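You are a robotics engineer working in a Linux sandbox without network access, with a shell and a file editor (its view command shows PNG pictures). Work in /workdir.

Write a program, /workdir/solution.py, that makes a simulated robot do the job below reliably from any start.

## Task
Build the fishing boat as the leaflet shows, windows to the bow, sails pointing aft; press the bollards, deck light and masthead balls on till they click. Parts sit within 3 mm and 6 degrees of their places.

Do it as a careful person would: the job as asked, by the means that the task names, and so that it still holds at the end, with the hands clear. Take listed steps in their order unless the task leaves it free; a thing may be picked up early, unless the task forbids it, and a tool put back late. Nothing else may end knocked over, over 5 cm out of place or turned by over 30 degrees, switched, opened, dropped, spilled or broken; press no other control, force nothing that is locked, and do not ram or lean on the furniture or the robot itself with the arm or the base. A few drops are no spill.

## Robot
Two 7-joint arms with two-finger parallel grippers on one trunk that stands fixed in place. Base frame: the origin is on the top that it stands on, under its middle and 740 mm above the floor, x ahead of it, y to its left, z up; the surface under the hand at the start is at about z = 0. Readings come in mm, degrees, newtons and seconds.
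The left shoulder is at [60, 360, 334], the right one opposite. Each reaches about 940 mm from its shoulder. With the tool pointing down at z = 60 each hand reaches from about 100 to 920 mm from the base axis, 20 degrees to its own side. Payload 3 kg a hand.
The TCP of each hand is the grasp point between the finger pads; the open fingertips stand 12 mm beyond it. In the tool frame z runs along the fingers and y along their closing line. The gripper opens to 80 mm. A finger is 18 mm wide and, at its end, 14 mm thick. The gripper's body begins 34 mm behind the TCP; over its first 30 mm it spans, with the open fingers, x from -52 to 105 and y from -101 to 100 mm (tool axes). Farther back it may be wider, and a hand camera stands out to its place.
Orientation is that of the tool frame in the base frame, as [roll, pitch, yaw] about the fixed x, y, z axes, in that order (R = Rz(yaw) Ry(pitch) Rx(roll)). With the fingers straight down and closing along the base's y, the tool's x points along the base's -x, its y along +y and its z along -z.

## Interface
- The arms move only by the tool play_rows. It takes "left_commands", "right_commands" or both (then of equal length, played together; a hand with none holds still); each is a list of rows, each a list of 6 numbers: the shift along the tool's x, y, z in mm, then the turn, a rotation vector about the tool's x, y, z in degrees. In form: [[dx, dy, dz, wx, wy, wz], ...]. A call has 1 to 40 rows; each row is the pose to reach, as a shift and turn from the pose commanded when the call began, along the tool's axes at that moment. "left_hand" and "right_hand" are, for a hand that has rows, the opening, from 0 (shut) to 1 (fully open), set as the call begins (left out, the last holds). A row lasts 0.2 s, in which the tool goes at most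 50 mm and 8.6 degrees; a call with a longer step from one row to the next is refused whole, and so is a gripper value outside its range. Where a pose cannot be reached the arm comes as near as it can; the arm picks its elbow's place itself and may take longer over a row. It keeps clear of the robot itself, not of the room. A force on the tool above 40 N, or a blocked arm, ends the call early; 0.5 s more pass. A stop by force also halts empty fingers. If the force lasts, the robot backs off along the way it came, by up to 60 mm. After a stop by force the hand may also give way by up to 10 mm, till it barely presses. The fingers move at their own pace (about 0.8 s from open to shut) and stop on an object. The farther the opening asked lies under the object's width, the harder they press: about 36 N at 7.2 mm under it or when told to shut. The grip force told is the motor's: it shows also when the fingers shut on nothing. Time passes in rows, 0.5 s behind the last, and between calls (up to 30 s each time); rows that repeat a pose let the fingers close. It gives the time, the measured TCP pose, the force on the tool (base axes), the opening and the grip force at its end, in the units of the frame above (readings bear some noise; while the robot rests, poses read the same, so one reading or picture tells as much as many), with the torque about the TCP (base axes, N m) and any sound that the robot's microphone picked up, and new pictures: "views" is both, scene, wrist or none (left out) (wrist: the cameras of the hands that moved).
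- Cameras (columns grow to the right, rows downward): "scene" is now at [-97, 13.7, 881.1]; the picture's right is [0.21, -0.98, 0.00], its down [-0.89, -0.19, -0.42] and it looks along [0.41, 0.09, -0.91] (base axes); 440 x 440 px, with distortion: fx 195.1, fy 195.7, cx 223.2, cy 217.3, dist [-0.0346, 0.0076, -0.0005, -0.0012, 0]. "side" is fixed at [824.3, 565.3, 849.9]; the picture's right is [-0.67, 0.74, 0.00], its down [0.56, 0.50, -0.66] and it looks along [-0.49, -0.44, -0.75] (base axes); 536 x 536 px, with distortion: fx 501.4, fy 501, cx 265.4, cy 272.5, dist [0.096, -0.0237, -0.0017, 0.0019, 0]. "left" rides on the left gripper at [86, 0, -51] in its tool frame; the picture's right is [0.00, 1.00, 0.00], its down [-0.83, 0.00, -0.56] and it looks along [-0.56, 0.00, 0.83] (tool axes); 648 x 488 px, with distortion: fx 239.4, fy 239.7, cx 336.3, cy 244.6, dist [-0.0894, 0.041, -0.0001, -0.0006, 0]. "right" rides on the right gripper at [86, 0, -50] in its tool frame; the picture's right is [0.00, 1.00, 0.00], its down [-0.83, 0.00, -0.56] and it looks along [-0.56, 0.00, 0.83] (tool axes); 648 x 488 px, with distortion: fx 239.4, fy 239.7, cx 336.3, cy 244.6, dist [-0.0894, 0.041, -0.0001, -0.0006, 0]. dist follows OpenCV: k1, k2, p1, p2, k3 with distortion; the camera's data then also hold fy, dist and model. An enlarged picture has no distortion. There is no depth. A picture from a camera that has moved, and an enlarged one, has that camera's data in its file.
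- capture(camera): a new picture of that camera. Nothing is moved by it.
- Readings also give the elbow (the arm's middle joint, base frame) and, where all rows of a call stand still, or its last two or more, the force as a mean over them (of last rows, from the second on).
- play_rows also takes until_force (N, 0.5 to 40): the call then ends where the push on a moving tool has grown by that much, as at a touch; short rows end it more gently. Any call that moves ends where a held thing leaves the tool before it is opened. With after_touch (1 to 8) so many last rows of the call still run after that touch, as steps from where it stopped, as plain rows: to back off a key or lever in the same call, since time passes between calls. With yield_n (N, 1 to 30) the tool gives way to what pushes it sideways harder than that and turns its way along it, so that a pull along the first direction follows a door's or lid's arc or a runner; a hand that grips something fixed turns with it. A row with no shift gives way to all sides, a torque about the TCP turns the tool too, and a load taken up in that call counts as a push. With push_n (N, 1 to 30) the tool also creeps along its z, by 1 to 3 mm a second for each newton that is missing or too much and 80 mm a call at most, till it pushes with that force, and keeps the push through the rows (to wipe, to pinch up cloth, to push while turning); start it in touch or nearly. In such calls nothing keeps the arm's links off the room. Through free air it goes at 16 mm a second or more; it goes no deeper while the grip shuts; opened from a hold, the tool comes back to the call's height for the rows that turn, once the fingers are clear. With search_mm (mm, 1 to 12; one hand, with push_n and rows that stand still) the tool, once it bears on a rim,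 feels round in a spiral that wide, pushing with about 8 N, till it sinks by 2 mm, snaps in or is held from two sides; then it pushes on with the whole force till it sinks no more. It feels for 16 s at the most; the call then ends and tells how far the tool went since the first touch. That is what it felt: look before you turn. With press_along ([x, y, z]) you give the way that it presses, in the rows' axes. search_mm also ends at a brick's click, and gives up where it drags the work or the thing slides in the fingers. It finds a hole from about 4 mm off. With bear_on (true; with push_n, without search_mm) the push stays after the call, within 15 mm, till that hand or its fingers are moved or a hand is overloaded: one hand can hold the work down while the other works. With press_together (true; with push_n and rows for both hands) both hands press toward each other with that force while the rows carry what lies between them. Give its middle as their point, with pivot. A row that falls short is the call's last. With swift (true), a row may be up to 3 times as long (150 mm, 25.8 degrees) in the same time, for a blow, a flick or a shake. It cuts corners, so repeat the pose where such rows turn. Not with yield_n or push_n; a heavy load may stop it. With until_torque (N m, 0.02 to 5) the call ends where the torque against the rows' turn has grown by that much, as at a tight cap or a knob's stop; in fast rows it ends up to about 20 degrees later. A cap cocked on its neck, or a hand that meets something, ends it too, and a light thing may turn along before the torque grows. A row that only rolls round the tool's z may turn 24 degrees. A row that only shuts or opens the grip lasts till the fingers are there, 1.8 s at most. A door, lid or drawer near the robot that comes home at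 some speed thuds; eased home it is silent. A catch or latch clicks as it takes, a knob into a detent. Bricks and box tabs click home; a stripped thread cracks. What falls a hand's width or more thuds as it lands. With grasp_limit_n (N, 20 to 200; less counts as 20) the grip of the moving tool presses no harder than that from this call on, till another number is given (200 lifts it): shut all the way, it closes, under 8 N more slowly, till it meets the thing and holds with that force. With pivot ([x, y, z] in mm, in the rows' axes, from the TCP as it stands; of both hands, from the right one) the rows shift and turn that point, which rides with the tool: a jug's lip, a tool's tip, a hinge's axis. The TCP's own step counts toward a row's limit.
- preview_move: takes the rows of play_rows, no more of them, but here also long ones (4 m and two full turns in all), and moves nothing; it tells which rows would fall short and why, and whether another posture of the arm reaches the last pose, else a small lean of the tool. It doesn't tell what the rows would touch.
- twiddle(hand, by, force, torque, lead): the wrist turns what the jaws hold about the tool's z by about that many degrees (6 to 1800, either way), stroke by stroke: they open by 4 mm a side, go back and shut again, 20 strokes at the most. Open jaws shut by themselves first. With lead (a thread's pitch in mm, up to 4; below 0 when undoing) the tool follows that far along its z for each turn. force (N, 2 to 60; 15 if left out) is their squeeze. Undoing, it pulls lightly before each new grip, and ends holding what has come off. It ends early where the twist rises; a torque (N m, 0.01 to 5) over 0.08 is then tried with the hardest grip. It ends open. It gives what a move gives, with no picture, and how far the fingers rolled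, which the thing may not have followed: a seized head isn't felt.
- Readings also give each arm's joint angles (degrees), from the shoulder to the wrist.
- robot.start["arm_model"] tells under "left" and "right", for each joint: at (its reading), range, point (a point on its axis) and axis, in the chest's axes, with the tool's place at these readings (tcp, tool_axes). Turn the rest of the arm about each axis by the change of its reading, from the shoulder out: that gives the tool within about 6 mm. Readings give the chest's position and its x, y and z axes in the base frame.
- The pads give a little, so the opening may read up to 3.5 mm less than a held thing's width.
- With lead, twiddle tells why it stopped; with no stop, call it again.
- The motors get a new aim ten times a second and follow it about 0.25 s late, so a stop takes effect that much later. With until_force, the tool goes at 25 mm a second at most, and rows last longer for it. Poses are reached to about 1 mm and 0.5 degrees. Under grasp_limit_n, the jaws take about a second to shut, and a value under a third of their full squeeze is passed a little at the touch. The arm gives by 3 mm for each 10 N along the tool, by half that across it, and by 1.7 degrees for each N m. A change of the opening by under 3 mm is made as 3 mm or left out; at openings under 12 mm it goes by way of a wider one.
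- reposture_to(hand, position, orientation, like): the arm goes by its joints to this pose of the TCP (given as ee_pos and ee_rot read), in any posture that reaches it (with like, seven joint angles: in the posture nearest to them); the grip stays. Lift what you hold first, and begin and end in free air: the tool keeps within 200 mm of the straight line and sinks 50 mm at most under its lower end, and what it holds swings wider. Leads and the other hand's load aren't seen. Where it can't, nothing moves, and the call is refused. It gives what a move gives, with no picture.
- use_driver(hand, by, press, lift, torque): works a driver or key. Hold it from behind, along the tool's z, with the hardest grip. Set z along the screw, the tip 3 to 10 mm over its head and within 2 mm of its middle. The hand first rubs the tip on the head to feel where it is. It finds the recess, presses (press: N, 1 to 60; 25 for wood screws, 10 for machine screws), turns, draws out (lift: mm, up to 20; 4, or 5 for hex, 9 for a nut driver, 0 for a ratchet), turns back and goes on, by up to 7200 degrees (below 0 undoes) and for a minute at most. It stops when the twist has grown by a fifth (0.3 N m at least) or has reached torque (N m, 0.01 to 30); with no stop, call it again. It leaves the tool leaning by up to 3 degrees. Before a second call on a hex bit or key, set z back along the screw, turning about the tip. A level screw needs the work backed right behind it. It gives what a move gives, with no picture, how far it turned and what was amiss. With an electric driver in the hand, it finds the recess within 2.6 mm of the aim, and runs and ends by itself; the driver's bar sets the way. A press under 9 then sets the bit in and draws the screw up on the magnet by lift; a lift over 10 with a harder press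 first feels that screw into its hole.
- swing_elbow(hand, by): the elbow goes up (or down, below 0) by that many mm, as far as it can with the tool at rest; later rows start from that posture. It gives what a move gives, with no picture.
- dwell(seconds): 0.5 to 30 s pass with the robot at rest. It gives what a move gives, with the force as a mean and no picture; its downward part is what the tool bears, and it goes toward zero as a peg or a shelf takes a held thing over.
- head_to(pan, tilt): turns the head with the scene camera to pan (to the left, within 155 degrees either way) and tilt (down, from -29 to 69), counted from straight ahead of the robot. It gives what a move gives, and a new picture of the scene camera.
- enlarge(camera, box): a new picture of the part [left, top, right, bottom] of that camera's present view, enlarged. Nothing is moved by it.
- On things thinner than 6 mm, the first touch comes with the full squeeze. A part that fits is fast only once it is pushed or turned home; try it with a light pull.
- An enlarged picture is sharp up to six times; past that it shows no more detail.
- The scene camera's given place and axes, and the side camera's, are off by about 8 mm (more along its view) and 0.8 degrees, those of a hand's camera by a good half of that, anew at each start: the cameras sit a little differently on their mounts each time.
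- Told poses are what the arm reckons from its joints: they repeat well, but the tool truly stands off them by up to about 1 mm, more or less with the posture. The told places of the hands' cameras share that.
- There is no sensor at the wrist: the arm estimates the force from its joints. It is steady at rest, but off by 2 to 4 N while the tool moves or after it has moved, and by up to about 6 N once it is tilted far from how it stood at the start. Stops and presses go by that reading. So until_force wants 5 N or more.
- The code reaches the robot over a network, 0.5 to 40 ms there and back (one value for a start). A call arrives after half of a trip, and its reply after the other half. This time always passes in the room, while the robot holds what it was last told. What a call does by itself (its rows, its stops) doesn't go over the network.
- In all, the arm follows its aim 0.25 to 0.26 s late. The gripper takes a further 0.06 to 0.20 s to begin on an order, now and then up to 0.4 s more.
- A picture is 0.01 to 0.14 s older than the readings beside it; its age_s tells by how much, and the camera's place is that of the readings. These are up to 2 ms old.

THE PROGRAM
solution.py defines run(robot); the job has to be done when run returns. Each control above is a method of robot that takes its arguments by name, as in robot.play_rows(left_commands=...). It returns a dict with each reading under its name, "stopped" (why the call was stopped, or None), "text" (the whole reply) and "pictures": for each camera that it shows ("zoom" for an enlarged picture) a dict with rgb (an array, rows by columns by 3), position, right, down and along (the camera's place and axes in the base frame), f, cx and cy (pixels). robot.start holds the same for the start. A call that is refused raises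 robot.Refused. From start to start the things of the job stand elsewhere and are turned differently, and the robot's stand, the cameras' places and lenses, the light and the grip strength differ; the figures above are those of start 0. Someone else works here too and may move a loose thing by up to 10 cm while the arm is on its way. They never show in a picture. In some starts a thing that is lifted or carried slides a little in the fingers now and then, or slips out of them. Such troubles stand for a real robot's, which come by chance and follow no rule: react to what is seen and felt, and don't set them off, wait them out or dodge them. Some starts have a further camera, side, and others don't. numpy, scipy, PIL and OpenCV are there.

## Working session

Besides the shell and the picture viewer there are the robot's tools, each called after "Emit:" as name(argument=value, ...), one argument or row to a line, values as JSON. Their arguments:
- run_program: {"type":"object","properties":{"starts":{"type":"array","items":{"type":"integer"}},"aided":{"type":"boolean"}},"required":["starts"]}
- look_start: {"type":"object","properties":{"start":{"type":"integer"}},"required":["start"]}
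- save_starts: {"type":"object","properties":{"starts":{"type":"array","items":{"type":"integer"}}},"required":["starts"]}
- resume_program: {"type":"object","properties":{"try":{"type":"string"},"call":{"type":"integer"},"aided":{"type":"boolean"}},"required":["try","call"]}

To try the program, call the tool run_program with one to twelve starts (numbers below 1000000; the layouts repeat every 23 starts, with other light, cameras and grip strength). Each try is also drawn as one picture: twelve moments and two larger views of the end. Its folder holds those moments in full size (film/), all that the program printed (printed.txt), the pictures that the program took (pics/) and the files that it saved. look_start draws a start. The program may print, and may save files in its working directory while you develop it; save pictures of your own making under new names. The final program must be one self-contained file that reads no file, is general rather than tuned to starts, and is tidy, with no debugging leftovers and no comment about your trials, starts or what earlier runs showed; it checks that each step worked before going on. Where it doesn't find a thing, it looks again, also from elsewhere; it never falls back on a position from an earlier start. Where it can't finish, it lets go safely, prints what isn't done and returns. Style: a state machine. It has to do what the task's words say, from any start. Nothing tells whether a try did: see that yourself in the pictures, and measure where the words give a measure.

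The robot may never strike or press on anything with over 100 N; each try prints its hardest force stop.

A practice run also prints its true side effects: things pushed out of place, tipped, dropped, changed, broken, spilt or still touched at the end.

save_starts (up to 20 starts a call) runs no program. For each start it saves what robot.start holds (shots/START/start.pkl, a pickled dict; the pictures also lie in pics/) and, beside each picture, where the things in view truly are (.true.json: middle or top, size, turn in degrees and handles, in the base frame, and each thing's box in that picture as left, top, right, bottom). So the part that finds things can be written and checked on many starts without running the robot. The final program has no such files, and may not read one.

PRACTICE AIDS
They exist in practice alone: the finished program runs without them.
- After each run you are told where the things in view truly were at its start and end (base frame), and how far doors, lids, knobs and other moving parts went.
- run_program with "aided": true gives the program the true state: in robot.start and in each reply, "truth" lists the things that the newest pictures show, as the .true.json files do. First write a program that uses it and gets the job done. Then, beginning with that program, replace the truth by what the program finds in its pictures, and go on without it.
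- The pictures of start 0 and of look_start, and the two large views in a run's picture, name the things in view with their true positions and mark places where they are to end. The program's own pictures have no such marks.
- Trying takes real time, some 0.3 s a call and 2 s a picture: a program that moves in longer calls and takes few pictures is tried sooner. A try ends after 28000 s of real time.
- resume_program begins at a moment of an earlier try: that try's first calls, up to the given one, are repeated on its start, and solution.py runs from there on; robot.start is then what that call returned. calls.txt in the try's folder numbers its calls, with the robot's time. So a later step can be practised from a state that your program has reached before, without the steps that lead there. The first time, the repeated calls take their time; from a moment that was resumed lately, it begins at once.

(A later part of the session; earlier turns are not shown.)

```bash
cd /workdir && cat > dev/v2.py <<'E'
import re,glob,sys,numpy as np
name=sys.argv[1]
first=[]
for f in sorted(glob.glob('runs/03[4-9]*/log.txt')+glob.glob('runs/0[45]*/log.txt')):
    L=open(f).read().split('\n'); out={}; seatz=None
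    for i in range(len(L)):
        m=re.search(r'measure_seat: \(([-\d.]+) ([-\d.]+) ([-\d.]+)',L[i])
        if m: seatz=float(m[3])
        m=re.search(r'-> \[([-\d.]+), ([-\d.]+), ([-\d.]+)\] F',L[i])
        if m: lastz=float(m[3])
        m=re.search(r'measure_grip.*part \(([-\d.]+) ([-\d.]+) ([-\d.]+) ',L[i])
        if m: pz=float(m[3]); tz=lastz
        m0=re.search(r'== press (.*'+name+')',L[i])
        if m0:
            zs=[]; post=None; j=i+1
            while j<len(L) and '] == ' not in L[j] and post is None:
                m=re.search(r'-> \[([-\d.]+), ([-\d.]+), ([-\d.]+)\] F',L[j])
                if m: zs.append(float(m[3]))
                m=re.search(r'measure_grip.*part \(([-\d.]+) ([-\d.]+) ([-\d.]+) ',L[j])
                if m: post=float(m[3])-seatz
                j+=1
            if zs: out.setdefault(m0[1],[]).append((zs[0],zs[0]-tz+pz-seatz,zs[-1]-tz+pz-seatz,post))
    for k,o in out.items():
        if len(o)==1: first.append(o[0][1:])
        else: print(f.split('/')[1].replace('start',''),k[:4],'  '.join('%+.1f:%.1f>%s'%(z-o[-1][0],h,'clk' if p is None else '%.1f'%p) for z,h,e,p in o))
a=np.array([r for r in first if r[2] is not None]); print(len(first),len(a),'sink/after/post percentiles',np.percentile(a,[0,10,50,90,100],axis=0).round(1).T.tolist())
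E
python3 dev/v2.py "deck light"; python3 dev/v2.py bollard; python3 dev/v2.py "masthead ball"; sed -n '/def measure_grip/,/def measure_seat/p' src/i_scout.py
```

```text
034_56 deck -0.4:6.5>6.8  -0.4:6.4>5.9  +0.0:4.3>3.6
034_62 deck +0.0:5.7>5.5  +0.0:6.4>5.5
034_63 deck +0.5:7.7>6.1  +2.2:9.5>8.6  +0.0:6.3>4.9
034_77 deck -0.1:6.3>5.8  +0.0:6.8>5.2
035_96 deck -0.3:6.4>5.8  -0.8:5.9>5.8  +0.0:5.7>4.2
036_117 deck +0.3:6.8>5.8  +0.0:6.5>6.1  +0.5:6.9>5.8  +0.0:6.1>5.1
036_120 deck +0.1:7.5>6.8  +0.5:8.1>7.0  +2.0:9.3>6.9  -0.1:7.5>6.2  +0.3:7.7>6.8  +2.4:9.6>9.7  +2.5:9.4>9.7  +0.0:7.9>clk
036_128 deck +0.7:6.6>6.1  +0.0:6.3>5.3
036_129 deck -0.3:7.6>6.7  -0.5:7.1>6.6  +2.3:8.9>8.7  +1.6:8.0>5.7  +0.0:6.6>5.6  +2.0:8.4>8.6  +2.1:8.9>8.9  +0.0:6.6>clk
036_133 deck +0.0:6.8>6.4  +0.0:6.9>5.7  +2.0:8.6>8.4  -0.3:6.5>6.1  +1.6:8.3>8.1  +1.5:8.2>8.0  +1.5:8.1>8.4  +0.0:6.6>2.3
036_21 deck +0.0:7.5>6.8  -0.1:7.6>7.1  +2.3:9.8>9.5  +0.0:7.5>6.3  +2.2:9.6>9.6  +2.3:9.7>9.8  +2.2:9.1>9.6  +0.0:7.5>clk
036_3 deck +0.2:5.9>5.7  +2.4:8.1>8.2  +2.6:7.9>8.4  +0.2:5.8>5.8  +0.0:6.0>5.3
036_96 deck +3.0:7.2>7.5  +3.4:7.7>7.7  +2.1:6.8>6.8  +3.2:7.8>8.2  +3.2:8.4>7.5  +3.2:8.1>8.0  +0.0:4.9>-0.1
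037_146 deck +0.1:6.9>5.7  +0.1:6.7>6.0  +2.7:9.4>9.2  +2.6:9.2>9.1  -0.2:6.6>5.8  +2.5:9.1>9.4  +2.5:9.0>9.3  +0.0:6.8>clk
037_150 deck -0.1:7.2>6.8  +0.3:7.4>7.0  +3.1:10.1>10.2  +0.4:7.3>7.0  +0.1:7.3>6.3  +3.9:9.8>9.7  +2.7:9.2>9.0  +0.0:6.1>clk
038_162 deck -0.1:6.4>6.3  +2.0:8.7>8.5  +0.3:6.7>5.9  +2.3:8.6>5.7  +2.0:8.6>8.3  +2.1:8.3>8.1  +2.0:8.1>8.2  +0.0:6.2>clk
038_164 deck +0.3:6.1>6.0  +0.5:6.6>5.6  +2.7:8.8>9.0  +2.5:8.8>6.3  +2.4:9.2>9.1  +2.5:9.2>9.1  +2.4:8.9>8.9  +0.0:7.1>clk
038_171 deck -0.3:6.5>6.0  -0.4:6.2>5.6  +2.1:8.9>8.7  +0.0:6.5>5.1
038_179 deck +1.8:8.4>6.1  +0.0:6.6>4.8
043_187 deck +1.2:6.7>6.2  +0.7:6.4>6.1  +3.9:9.5>10.0  +3.4:9.6>9.7  +3.3:9.4>9.5  +3.3:9.9>9.6  +3.2:9.4>8.5  +0.0:6.4>clk
043_189 deck +1.0:7.5>7.0  +0.6:7.2>7.1  +3.7:11.5>11.5  +3.3:8.5>8.4  +3.2:8.6>8.3  +0.0:5.3>4.8
043_191 deck +0.0:6.4>6.5  -0.1:6.7>5.7  +2.2:8.8>9.2  +2.3:9.7>9.0  +0.2:6.9>5.8  -0.2:6.4>5.5  +2.6:8.4>8.7  +0.0:5.7>clk
043_195 deck +0.3:7.0>5.6  +2.3:9.0>8.1  +3.1:9.7>9.7  +0.0:6.4>5.0
043_201 deck -0.9:6.9>6.2  -1.5:6.6>5.6  +1.0:8.9>8.7  -1.1:6.9>5.8  -1.4:6.4>6.2  +0.8:8.6>9.0  +0.7:8.7>8.8  +0.0:7.0>clk
046_1012 deck +0.0:8.5>8.1  -0.3:8.3>7.5  +2.7:9.2>9.4  +2.3:9.2>9.3  +2.3:9.2>8.9  +2.1:8.8>9.1  +2.5:9.2>8.9  +0.0:6.5>clk
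046_1015 deck -0.1:7.7>8.0  +0.0:8.2>6.8
048_230 deck +1.8:6.5>6.6  +0.0:6.3>5.7
53 52 sink/after/post percentiles [[2.9, 5.0, 5.9, 6.8, 9.8], [-2.4, 3.9, 5.0, 5.8, 6.5], [-2.5, 4.3, 5.0, 5.5, 6.3]]
035_19 star +5.3:7.6>6.7  +0.0:1.9>0.9
035_96 port +3.8:2.1>1.9  +1.4:3.1>2.0  +8.3:10.0>10.0  +0.0:2.1>2.2
046_222 port +0.1:8.0>8.1  +0.0:7.8>1.7
163 126 sink/after/post percentiles [[1.2, 1.5, 2.0, 7.2, 9.2], [-1.8, 0.8, 1.5, 2.1, 5.9], [-1.9, 0.9, 1.6, 2.1, 5.9]]
034_75 fore +7.0:10.3>10.3  +6.9:10.1>10.0  +0.0:3.9>3.6
043_191 fore -1.4:2.1>-0.5  +0.0:2.8>2.8
046_209 aft  +6.6:10.3>10.4  +6.7:10.4>10.1  +0.0:3.8>3.5
046_216 fore +7.1:10.0>9.7  +6.9:9.8>9.5  +7.3:9.7>9.6  +7.1:9.7>9.4  +6.8:9.8>9.5  -1.5:1.8>-2.1  +0.0:2.2>1.7
132 98 sink/after/post percentiles [[1.8, 2.3, 3.0, 3.6, 9.8], [1.8, 2.1, 2.8, 3.3, 4.3], [1.8, 2.2, 2.8, 3.4, 4.2]]
    def measure_grip(self, hand, pressed=False):
        """Looks at the held part, since it may have sagged or swung between the pads, or been pressed up.

        A small part that has slid towards the camera looks much as if it had sagged, which is far likelier.
        """
        view, part = self.close_view(hand, hand.load), hand.load
        shape, before = part.shape, part.pose
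        pads = view.tool @ PAD_MIDDLE
        level = unit(np.cross(pads[:3, 1], UP))
        pads[:3, :3] = np.c_[level, pads[:3, 1], np.cross(level, pads[:3, 1])]
        size, lever = min(shape.radius / 40, 1) ** 2, max(0.4, shape.radius / 45)
        swings, twists = span(20 * size, 1 / lever), span(15 * part.kind.swivels, 1.5)
        slides = grid(span(8 * size, 0.5), [0], span(5, 0.5) + (4.5 if pressed else -3))
        turns = np.r_[lever * swings / size, 0.3 * twists]
        odds = 1 / (1 + 0.04 * np.hypot(np.hypot(slides[:, 0] / size, 0.5 * slides[:, 2]), turns[:, None]))
        poses = [*(pads @ frame(rotation=spin([0, swing, 0])) @ inverse(pads) @ before for swing in swings),
                 *(before @ frame(yaw=twist) for twist in twists)]
        spread = (0.4 * size, 0.5, 0.4, 0.5 * size, size, 2 if part.kind.swivels else 0.5 if part.kind.period else 0.01)
        guesses = [before, search(view, shape, poses, slides @ pads[:3, :3].T, odds)]
        if size == 1:
            top, moved_top = (carry(pose, shape.corners)[:, 2].max() for pose in guesses)
            sags = np.outer(np.arange(-2, top - pads[2, 3] + 5), -UP)
            poses = [shifted(guesses[1], sag + (top - moved_top) * UP) for sag in sags]
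            guesses.append(search(view, shape, poses, np.zeros((1, 3)), nearness(sags, 0.008)[:, None]))
        needed = 0.0
        for pose, widths in zip(guesses, ((4, 3, 2), (6, 4, 3, 2), (4, 3, 2))):
            x, share = fit([(view, shape)], lambda y: [inverse(view.pose) @ pads @ nudge(y) @ inverse(pads) @ pose],
                           spread, widths)
            if share >= needed:
                hand.grip, needed = inverse(pads @ nudge(x) @ inverse(pads) @ pose) @ view.tool, max(share + 0.08, 0.4)
        hand.stand(view.tool)

    def measure_seat(self, hand, step, wide):
```

```bash
cd /workdir && python3 - <<'E'
import sys; sys.path.insert(0,'dev'); from ed import *
sub('j_builder.py','((TRIAL_PRESS if self.feelers else FIRM_PRESS, 2.5), (FIRM_PRESS, 4))','((TRIAL_PRESS if self.feelers else FIRM_PRESS, 1.3), (FIRM_PRESS, 4))')
E
cat > dev/opt.py <<'E'
OPT['only']=['deckhouse','wheelhouse','cabin roof','deck light']
_pr=Builder.press; _ca=Builder.carry
def _carry(b):
    r=_ca(b)
    if b.step.name=='deck light' and not b.transfer.targets.aside and not G.get('TESTED'):
        G['TESTED']=1; k=int(abs(REC.start['pictures']['scene']['rgb'].sum()))%4
        ring=[(2.2,0),(0,2.2),(-2.2,0),(0,-2.2)]; b.feelers=ring[k:]+ring[:k]+list(FEELERS); say('RING',b.feelers[:4])
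    return r
def _press(b):
    if len(b.feelers)>=len(FEELERS):
        b.sink(b.last_height()+1,1.5); b.bear_down(FIRM_PRESS,b.height()+0.6); say('RIMTEST height %.1f'%b.height(),b.hand.clicked)
        return State.LET_GO if b.hand.clicked else State.LIFT_OFF
    return _pr(b)
Builder.press=_press; Builder.carry=_carry
E
python3 build.py dev/tail.py dev/opt.py; grep -rn "drops" runs/047_*/solution.py | grep "OPT\['drops'\]=" | head -1 | cut -c1-500;  grep -rhn "^OPT\[" runs/046_start208/solution.py runs/043_start191/solution.py | cut -c1-500
```

```text
3287:OPT['drops']=[['port bollard','orange fish load','teal fish load','deckhouse','smokestack'],['wheelhouse','wheelhouse','cabin roof','deck light','red side lamp'],['green side lamp','mast collar','aft mast','fore mast','fore masthead ball']]
3288:OPT['lift']=0.5
3289:OPT['seed']=11
3256:OPT['stop']=None
3258:OPT['drops']=[['winch drum','orange fish load','deckhouse','smokestack','wheelhouse','cabin roof','cabin roof','mast collar'],['fore mast','aft mast'],['orange sail','white sail']]
3259:OPT['lift']=0.4
3260:OPT['seed']=7
```

Emit:
run_program(
  starts=[1022,1012,301,302],
  aided=true,
)

```text
start 1022: the program ran to its end; ended at 375 s after 301 calls; force stops 0; side effects: none; picture: runs/051_start1022/film.png
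truly, at the start (base frame, mm): boat hull middle [285.0, -110.0, 68.0], turned -90.0 degrees; deckhouse middle [343.0, -579.0, 13.0], turned 71.0 degrees; wheelhouse middle [425.0, -244.0, 16.0], turned 72.0 degrees; cabin roof middle [90.0, -233.0, 8.0], turned 14.0 degrees; red side lamp middle [163.0, -12.0, 9.0], turned 150.0 degrees; smokestack middle [375.0, -425.0, 23.0], turned -120.0 degrees; teal fish load middle [407.0, -23.0, 12.0], turned 40.0 degrees; orange fish load middle [313.0, -340.0, 12.0], turned 82.0 degrees; winch drum middle [426.0, -314.0, 11.0], turned 84.0 degrees; mast middle [389.0, 191.0, 82.0], turned -77.0 degrees; orange sail middle [313.0, 210.0, 54.0], turned -77.0 degrees; mast middle [356.0, 337.0, 82.0], turned -77.0 degrees; white sail middle [290.0, 312.0, 48.0], turned -77.0 degrees; mast collar middle [575.0, 186.0, 8.0], turned 80.0 degrees; deck light middle [248.0, -491.0, 8.0], turned -114.0 degrees; bollard middle [425.0, -135.0, 9.0], turned 18.0 degrees
truly, at the end (base frame, mm): boat hull middle [284.0, -111.0, 68.0], turned -89.0 degrees; deckhouse middle [283.0, -44.0, 75.0], turned -89.0 degrees; wheelhouse middle [283.0, -67.0, 104.0], turned -89.0 degrees; cabin roof middle [283.0, -67.0, 128.0], turned -89.0 degrees; red side lamp middle [163.0, -12.0, 9.0], turned 150.0 degrees; green side lamp middle [338.0, 114.0, 9.0], turned -166.0 degrees; smokestack middle [375.0, -425.0, 23.0], turned -120.0 degrees; teal fish load middle [407.0, -23.0, 12.0], turned 40.0 degrees; orange fish load middle [313.0, -340.0, 12.0], turned 82.0 degrees; winch drum middle [426.0, -314.0, 11.0], turned 84.0 degrees; mast middle [389.0, 191.0, 82.0], turned -77.0 degrees; orange sail middle [313.0, 210.0, 54.0], turned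 -77.0 degrees; mast middle [356.0, 337.0, 82.0], turned -77.0 degrees; white sail middle [290.0, 312.0, 48.0], turned -77.0 degrees; mast collar middle [575.0, 186.0, 8.0], turned 80.0 degrees; deck light middle [284.0, -67.0, 139.0], turned -14.0 degrees
left 0 real 469 | 0

start 1012: the program ran to its end; ended at 922 s after 533 calls; force stops 0; side effects: none; picture: runs/051_start1012/film.png
truly, at the start (base frame, mm): boat hull middle [285.0, 39.0, 68.0], turned -90.0 degrees; deckhouse middle [132.0, -169.0, 13.0], turned -37.0 degrees; wheelhouse middle [432.0, -172.0, 16.0], turned -67.0 degrees; cabin roof middle [278.0, -305.0, 8.0], turned -59.0 degrees; red side lamp middle [362.0, 593.0, 9.0], turned -5.0 degrees; green side lamp middle [371.0, 528.0, 9.0], turned -174.0 degrees; smokestack middle [400.0, -322.0, 23.0], turned 97.0 degrees; teal fish load middle [105.0, -67.0, 12.0], turned -122.0 degrees; orange fish load middle [537.0, -184.0, 12.0], turned 130.0 degrees; winch drum middle [486.0, 61.0, 11.0], turned 165.0 degrees; mast middle [474.0, 205.0, 82.0], turned -88.0 degrees; orange sail middle [403.0, 239.0, 54.0], turned -88.0 degrees; mast middle [469.0, 355.0, 82.0], turned -88.0 degrees; white sail middle [399.0, 342.0, 48.0], turned -88.0 degrees; mast collar middle [390.0, 415.0, 8.0], turned -80.0 degrees; deck light middle [410.0, -95.0, 8.0], turned 17.0 degrees
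truly, at the end (base frame, mm): boat hull middle [286.0, 40.0, 68.0], turned -90.0 degrees; deckhouse middle [285.0, 108.0, 75.0], turned -90.0 degrees; wheelhouse middle [286.0, 84.0, 104.0], turned -90.0 degrees; cabin roof middle [286.0, 84.0, 128.0], turned -90.0 degrees; red side lamp middle [362.0, 593.0, 9.0], turned -5.0 degrees; green side lamp middle [371.0, 528.0, 9.0], turned -174.0 degrees; smokestack middle [400.0, -322.0, 23.0], turned 97.0 degrees; teal fish load middle [105.0, -67.0, 12.0], turned -122.0 degrees; orange fish load middle [537.0, -184.0, 12.0], turned 130.0 degrees; winch drum middle [486.0, 61.0, 11.0], turned 165.0 degrees; mast middle [474.0, 205.0, 82.0], turned -88.0 degrees; orange sail middle [403.0, 239.0, 54.0], turned -88.0 degrees; mast middle [469.0, 355.0, 82.0], turned -88.0 degrees; white sail middle [399.0, 342.0, 48.0], turned -88.0 degrees; mast collar middle [390.0, 415.0, 8.0], turned -80.0 degrees; deck light middle [293.0, 81.0, 142.0], turned 19.0 degrees
left 1 real 1064 | 9 [432] take: the part is not where it was; [441] take: the part is not where it was; [476] take: the part is not where it was; [501] take: the part is not where it was

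start 301: the program ran to its end; ended at 331 s after 269 calls; force stops 0; side effects: none; picture: runs/051_start301/film.png
truly, at the start (base frame, mm): boat hull middle [282.0, 99.0, 68.0], turned -88.0 degrees; deckhouse middle [138.0, -198.0, 13.0], turned 69.0 degrees; wheelhouse middle [261.0, -379.0, 16.0], turned -7.0 degrees; cabin roof middle [148.0, -36.0, 8.0], turned 168.0 degrees; red side lamp middle [265.0, 487.0, 9.0], turned 96.0 degrees; green side lamp middle [289.0, 374.0, 9.0], turned -94.0 degrees; smokestack middle [506.0, -252.0, 23.0], turned 171.0 degrees; teal fish load middle [247.0, -154.0, 12.0], turned -38.0 degrees; orange fish load middle [393.0, -53.0, 12.0], turned -159.0 degrees; winch drum middle [414.0, 94.0, 11.0], turned -105.0 degrees; mast middle [430.0, 359.0, 82.0], turned -92.0 degrees; orange sail middle [361.0, 397.0, 54.0], turned -92.0 degrees; mast middle [435.0, 509.0, 82.0], turned -92.0 degrees; white sail middle [365.0, 501.0, 48.0], turned -92.0 degrees; mast collar middle [215.0, 336.0, 8.0], turned 19.0 degrees; deck light middle [245.0, -223.0, 8.0], turned 83.0 degrees
truly, at the end (base frame, mm): boat hull middle [282.0, 100.0, 68.0], turned -88.0 degrees; deckhouse middle [279.0, 167.0, 75.0], turned -88.0 degrees; wheelhouse middle [280.0, 143.0, 104.0], turned -88.0 degrees; cabin roof middle [280.0, 144.0, 128.0], turned 92.0 degrees; red side lamp middle [265.0, 487.0, 9.0], turned 96.0 degrees; green side lamp middle [289.0, 374.0, 9.0], turned -94.0 degrees; smokestack middle [506.0, -252.0, 23.0], turned 171.0 degrees; teal fish load middle [247.0, -154.0, 12.0], turned -38.0 degrees; orange fish load middle [393.0, -53.0, 12.0], turned -159.0 degrees; winch drum middle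 [414.0, 94.0, 11.0], turned -105.0 degrees; mast middle [430.0, 359.0, 82.0], turned -92.0 degrees; orange sail middle [361.0, 397.0, 54.0], turned -92.0 degrees; mast middle [435.0, 509.0, 82.0], turned -92.0 degrees; white sail middle [365.0, 501.0, 48.0], turned -92.0 degrees; mast collar middle [215.0, 336.0, 8.0], turned 19.0 degrees; deck light middle [280.0, 144.0, 139.0], turned -3.0 degrees
left 0 real 429 | 0

start 302: the program ran to its end; ended at 434 s after 282 calls; force stops 0; side effects: none; picture: runs/051_start302/film.png
truly, at the start (base frame, mm): boat hull middle [288.0, 55.0, 68.0], turned -90.0 degrees; deckhouse middle [217.0, -316.0, 13.0], turned 109.0 degrees; wheelhouse middle [456.0, -49.0, 16.0], turned 26.0 degrees; cabin roof middle [95.0, -175.0, 8.0], turned -119.0 degrees; red side lamp middle [429.0, 352.0, 9.0], turned 16.0 degrees; green side lamp middle [176.0, 403.0, 9.0], turned -78.0 degrees; smokestack middle [450.0, -247.0, 23.0], turned 58.0 degrees; teal fish load middle [429.0, -143.0, 12.0], turned -3.0 degrees; orange fish load middle [408.0, 70.0, 12.0], turned 96.0 degrees; winch drum middle [278.0, -207.0, 11.0], turned -127.0 degrees; mast middle [363.0, 430.0, 82.0], turned -66.0 degrees; orange sail middle [284.0, 434.0, 54.0], turned -66.0 degrees; mast middle [301.0, 567.0, 82.0], turned -66.0 degrees; white sail middle [242.0, 528.0, 48.0], turned -66.0 degrees; mast collar middle [491.0, 255.0, 8.0], turned -74.0 degrees; deck light middle [81.0, 43.0, 8.0], turned -80.0 degrees
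truly, at the end (base frame, mm): boat hull middle [287.0, 54.0, 68.0], turned -90.0 degrees; deckhouse middle [286.0, 122.0, 75.0], turned 92.0 degrees; wheelhouse middle [286.0, 98.0, 104.0], turned -88.0 degrees; cabin roof middle [286.0, 98.0, 128.0], turned -90.0 degrees; red side lamp middle [429.0, 352.0, 9.0], turned 16.0 degrees; green side lamp middle [176.0, 403.0, 9.0], turned -78.0 degrees; smokestack middle [450.0, -247.0, 23.0], turned 58.0 degrees; teal fish load middle [429.0, -143.0, 12.0], turned -3.0 degrees; orange fish load middle [408.0, 70.0, 12.0], turned 96.0 degrees; winch drum middle [278.0, -207.0, 11.0], turned -127.0 degrees; mast middle [363.0, 430.0, 82.0], turned -66.0 degrees; orange sail middle [284.0, 434.0, 54.0], turned -66.0 degrees; mast middle [301.0, 567.0, 82.0], turned -66.0 degrees; white sail middle [242.0, 528.0, 48.0], turned -66.0 degrees; mast collar middle [491.0, 255.0, 8.0], turned -74.0 degrees; deck light middle [286.0, 98.0, 140.0], turned -44.0 degrees
left 0 real 536 | 1 [165] carry: a part slipped in the right hand
```

```bash
cd /workdir && for s in 1022 1012 301 302; do echo "--- $s"; grep -B1 "RIMTEST\|RING" runs/051_start$s/log.txt | grep -v "^--" | cut -c1-150; done; sed -n '/RING/,$p' runs/051_start1012/log.txt | grep "== \|BLOCKED\|measure_fitted\|find_again" | cut -c1-150 | head -90
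```

```text
--- 1022
[168]   measure_grip: [0.0, -0.0, 1.5, 0.0, -0.0, 0.0] share 0.63 0.91 part (285.21 -65.66 178.55 | yaw -179.5 lean 0.3) 0.1s
[168] RING [(2.2, 0), (0, 2.2), (-2.2, 0), (0, -2.2)]
[191]   measure_grip: [-0.0, 0.0, 0.0, 0.0, 0.0, -0.0] share 0.24 0.24 part (286.35 -66.29 126.91 | yaw -179.5 lean 0.3) 0.1s
[191] RIMTEST height -0.7 False
[212]   measure_grip: [0.0, 0.1, 3.5, -0.0, 0.0, -0.0] share 0.21 0.54 part (282.22 -64.42 131.52 | yaw -179.5 lean 0.2) 0.2s
[212] RIMTEST height 3.9 False
--- 1012
[240]   measure_grip: [-0.0, -0.1, -1.4, -0.0, 0.0, 0.0] share 0.13 0.50 part (284.69 82.87 176.06 | yaw -179.9 lean 0.2) 0.1s
[240] RING [(2.2, 0), (0, 2.2), (-2.2, 0), (0, -2.2)]
[257]   measure_grip: [0.0, 0.1, -0.0, 0.0, -0.0, -0.0] share 0.28 0.32 part (287.29 83.04 127.54 | yaw -179.9 lean 0.3) 0.1s
[257] RIMTEST height -0.6 False
[269]   measure_grip: [0.0, 0.0, -0.0, 0.0, -0.0, 0.0] share 0.84 0.84 part (286.95 83.92 125.53 | yaw -179.8 lean 0.3) 0.1s
[269] RIMTEST height -2.7 False
[281]   measure_grip: [0.0, 0.1, -0.5, 0.0, -0.0, -0.0] share 0.38 0.87 part (286.83 83.61 125.09 | yaw -179.9 lean 0.2) 0.1s
[281] RIMTEST height -3.2 False
[293]   measure_grip: [-0.0, 0.0, 0.0, 0.0, 0.0, -0.0] share 0.82 0.82 part (287.52 82.20 126.41 | yaw -180.0 lean 0.1) 0.1s
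[293] RIMTEST height -2.0 False
--- 301
[160]   measure_grip: [0.0, -0.1, -0.0, -0.0, -0.0, 0.0] share 0.73 0.73 part (279.60 142.42 177.85 | yaw -177.6 lean 0.4) 0.1s
[160] RING [(-2.2, 0), (0, -2.2), (2.2, 0), (0, 2.2)]
[182]   measure_grip: [-0.0, 0.0, 0.0, 0.0, -0.0, -0.0] share 0.07 0.28 part (275.19 143.35 127.53 | yaw -177.6 lean 0.3) 0.1s
[182] RIMTEST height -0.6 False
[198]   measure_grip: [0.0, 0.1, 7.0, -0.0, 0.0, -0.0] share 0.05 0.50 part (282.95 139.31 134.04 | yaw -177.7 lean 0.1) 0.1s
[198] RIMTEST height 5.7 False
--- 302
[209]   measure_grip: [-0.0, -0.1, 0.1, 0.0, 0.0, 0.0] share 0.93 0.93 part (287.39 98.86 177.60 | yaw -179.7 lean 0.3) 0.1s
[209] RING [(-2.2, 0), (0, -2.2), (2.2, 0), (0, 2.2)]
[230]   measure_grip: [0.5, -0.1, 5.5, 0.0, -2.5, -0.0] share 0.14 0.51 part (285.32 98.19 136.78 | yaw -179.7 lean 2.7) 0.1s
[230] RIMTEST height 8.4 False
[240] == sight deck light t=372 m315
[242] == aim deck light t=372 m315
[257] == lift_off deck light t=384 m315
[258] == sight deck light t=386 m315
[260] == aim deck light t=386 m315
[269] == lift_off deck light t=393 m315
[270] == sight deck light t=395 m315
[272] == aim deck light t=395 m315
[281] == lift_off deck light t=403 m315
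[282] == sight deck light t=405 m315
[284] == aim deck light t=405 m315
[293] == lift_off deck light t=413 m315
[294] == sight deck light t=414 m315
[296] == aim deck light t=414 m315
[298] == press deck light t=417 m315
[306] == let_go deck light t=423 m315
[308] == check deck light t=425 m315
[309]   measure_fitted: 1 cover 0.40 share 0.21 off [-0.07, -0.01, 0.0] [0.0, -0.0, -0.0] 0.1s
[309] == push_home deck light t=425 m315
[334] == check deck light t=453 m315
[334] == push_home deck light t=453 m315
[354] == check deck light t=472 m315
[354] == plan deck light t=472 m315
[354] == approach deck light t=472 m315
[358]   find_again: None 0.1s
[358] == search deck light t=477 m315
[361]   measure_fitted: 1 cover 0.40 share 0.07 off [0.01, 0.01, -0.01] [-0.0, 0.0, -0.0] 0.2s
[363] == search deck light t=479 m315
[363] == survey deck light t=479 m315
[363] == plan deck light t=479 m315
[363] == approach deck light t=479 m315
[367]   find_again: (301.99 79.22 120.00 | yaw -0.0 lean 0.0) 0.2s
[367] == search deck light t=509 m315
[367] == plan deck light t=509 m315
[367] == approach deck light t=509 m315
[371]   find_again: (295.58 88.65 120.00 | yaw 0.0 lean 0.0) 0.2s
[371] == search deck light t=522 m315
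[371] == plan deck light t=522 m315
[371] == approach deck light t=522 m315
[375]   find_again: (289.67 85.61 120.00 | yaw 0.0 lean 0.0) 0.2s
[375] == search deck light t=533 m315
[375] == plan deck light t=533 m315
[375] == approach deck light t=533 m315
[379]   find_again: (302.70 78.07 120.00 | yaw -0.0 lean 0.0) 0.2s
[379] == search deck light t=546 m315
[379] == plan deck light t=546 m315
[379] == approach deck light t=546 m315
[383]   find_again: (295.58 88.86 120.00 | yaw -0.0 lean 0.0) 0.2s
[383] == search deck light t=558 m315
[383] == plan deck light t=558 m315
[383] == approach deck light t=558 m315
[387]   find_again: (296.49 87.28 120.00 | yaw 0.0 lean 0.0) 0.2s
[387] == take deck light t=568 m315
[389] BLOCKED the part is not where it was
[389] == recover deck light t=571 m315
[390] == search deck light t=573 m315
[390] == plan deck light t=573 m315
[390] == approach deck light t=573 m315
[394]   find_again: (297.22 86.70 120.00 | yaw -0.0 lean 0.0) 0.2s
[394] == take deck light t=583 m315
[396] BLOCKED the part is not where it was
[396] == recover deck light t=586 m315
[397] == search deck light t=587 m315
[397] == plan deck light t=587 m315
[397] == approach deck light t=587 m315
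[402]   find_again: (293.60 87.72 120.00 | yaw -0.0 lean 0.0) 0.2s
[402] == search deck light t=596 m315
[402] == plan deck light t=596 m315
[402] == approach deck light t=596 m315
[406]   find_again: (286.34 84.66 120.00 | yaw -0.0 lean 0.0) 0.2s
[406] == search deck light t=608 m315
[406] == plan deck light t=608 m315
[406] == approach deck light t=608 m315
[410]   find_again: (287.85 83.95 120.00 | yaw -0.0 lean 0.0) 0.2s
[410] == take deck light t=619 m315
[414] BLOCKED the part is not where it was
[414] == recover deck light t=624 m315
[415] == search deck light t=626 m315
[415] == plan deck light t=626 m315
[415] == approach deck light t=626 m315
[419]   find_again: (285.21 82.60 120.00 | yaw -0.0 lean 0.0) 0.2s
[419] == take deck light t=640 m315
[423] BLOCKED the part is not where it was
[423] == recover deck light t=645 m315
[424] == search deck light t=647 m315
[424] == plan deck light t=647 m315
[424] == approach deck light t=647 m315
[428]   find_again: (286.26 81.60 120.00 | yaw 0.0 lean 0.0) 0.2s
[428] == take deck light t=656 m315
[432] BLOCKED the part is not where it was
```

```bash
cd /workdir && python3 - <<'E'
import sys; sys.path.insert(0,'dev'); from ed import *
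sub('j_builder.py','((TRIAL_PRESS if self.feelers else FIRM_PRESS, 1.3), (FIRM_PRESS, 4))','((TRIAL_PRESS if self.feelers else FIRM_PRESS, 2.5), (FIRM_PRESS, 4))')
import re
for s in (1022,1012,301,302):
    T=open(f'runs/051_start{s}/log.txt').read(); T=T[T.index('RING'):]; print('---',s); line=''
    for l in T.split('\n')[:190]:
        m=re.search(r'-> \[([-\d.]+), ([-\d.]+), ([-\d.]+)\] F \[([-\d.]+), ([-\d.]+), ([-\d.]+)\] w ([\d.]+) ([\d.]+)',l)
        if m: line+=' %.1f/%.0f%s'%(float(m[3]),float(m[6]),'!' if 'snap' in l else '')
        m=re.search(r'measure_grip: \[[-\d.]+, [-\d.]+, ([-\d.]+)',l)
        if m: line+=' <%s>'%m[1]
        if '== sight' in l or '== check' in l: print(line); line=''
        if '== check' in l: break
E
python3 dev/g1.py 51_1012 286 84 143 24 240 330 24 zoom
```

```text
--- 1022

 151.3/-1 <-1.4> 152.4/-1 <0.0> 153.3/-1 <0.0> 146.0/-1 146.0/4 145.9/6 145.4/10 144.6/12 143.9/14 142.3/15 140.6/15 139.9/16 139.5/20 139.4/26 139.4/28 139.3/35 139.4/6 <0.0> 188.5/-2
 152.5/-1 <2.0> 150.8/-1 <-1.0> 152.9/-0 <0.0> 144.2/1 144.1/4 144.1/12 143.4/13 142.6/15 141.5/14 139.9/16 139.9/23 139.7/26 139.7/29 139.8/7 <3.5> 186.8/-2
 148.8/-1 <-0.0> 186.5/-2 23.8/-1 15.6/-1 15.6/-0 91.9/-1 88.8/-2 49.7/0 13.1/1 13.2/1 88.4/-0 <0.1>
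 154.1/-1 <-0.0> 148.0/-0 148.0/3 148.0/7 147.2/12 147.2/-0 <0.0> 147.2/3 147.2/10 146.8/13 146.0/14 144.4/14 142.4/14 141.8/14 139.4/14 139.5/4 <5.9> 139.4/-0 189.1/-1
--- 1012

 155.3/-1 <0.1> 155.5/-1 <0.0> 149.6/-1 149.6/3 149.5/10 149.1/12 148.4/14 144.2/6 144.1/10 143.9/13 141.8/12 141.9/2 <-0.0> 190.3/-4
 154.9/-1 <-3.1> 147.0/-2 146.7/1 145.8/3 145.3/8 143.1/3 143.1/-2 <-0.0> 190.4/-4
 158.5/-2 <0.0> 148.8/2 148.6/8 148.3/11 147.8/13 143.1/4 143.1/4 <-0.5> 189.6/-4
 159.3/-1 <-0.0> 147.7/-2 147.2/1 146.7/7 146.7/11 144.8/5 144.3/0 <0.0> 189.6/-4
 158.4/-2 <0.0> 149.0/-2 147.6/-2 146.5/-1 144.6/-1 144.6/-1 <0.0> 144.6/-1 <0.0> 144.3/-2 189.7/-3
--- 301

 153.7/2 <-0.0> 153.7/2 <0.0> 153.9/0 <0.0> 149.7/3 149.7/7 149.6/15 149.2/16 148.6/20 147.9/22 145.1/16 144.3/19 143.3/20 142.6/22 141.4/25 140.1/26 140.1/11 <0.0> 189.0/1
 153.9/2 <-0.0> 147.4/3 147.4/6 147.3/13 147.3/18 145.7/17 144.3/19 144.1/23 142.2/20 139.8/14 139.8/5 <7.0> 187.6/-0
 146.9/3 <-0.0> 188.3/2 22.4/0 13.2/0 13.2/1 88.9/-1 88.7/1 49.6/1 13.0/0 13.0/1 88.8/-0 <0.5>
 154.0/2 <0.0> 146.7/2 146.7/6 146.7/10 145.8/14 145.8/2 <-0.0> 145.8/10 145.7/14 145.3/17 144.1/17 142.0/18 140.8/17 139.2/18 139.2/8 <4.0> 139.1/4 189.8/2
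--- 302

 154.0/1 <0.0> 154.0/1 <0.0> 150.5/4 150.5/7 150.5/12 150.5/15 150.2/21 149.7/21 148.2/22 147.2/22 144.3/16 144.3/20 144.3/25 144.3/28 144.2/31 144.2/7 <5.5> 189.1/0
 148.6/3 <0.0> 189.2/0 20.8/2 18.7/1 18.7/1 89.0/-1 88.7/0 89.0/0 48.7/3 15.0/-0 15.0/1 88.7/-1 <0.5>
 152.8/4 <-0.0> 146.0/3 145.9/7 145.9/10 145.3/13 145.3/4 <-0.0> 145.3/6 145.3/12 145.0/15 143.4/14 142.1/13! 142.1/5 142.0/2 190.6/-1
18
```

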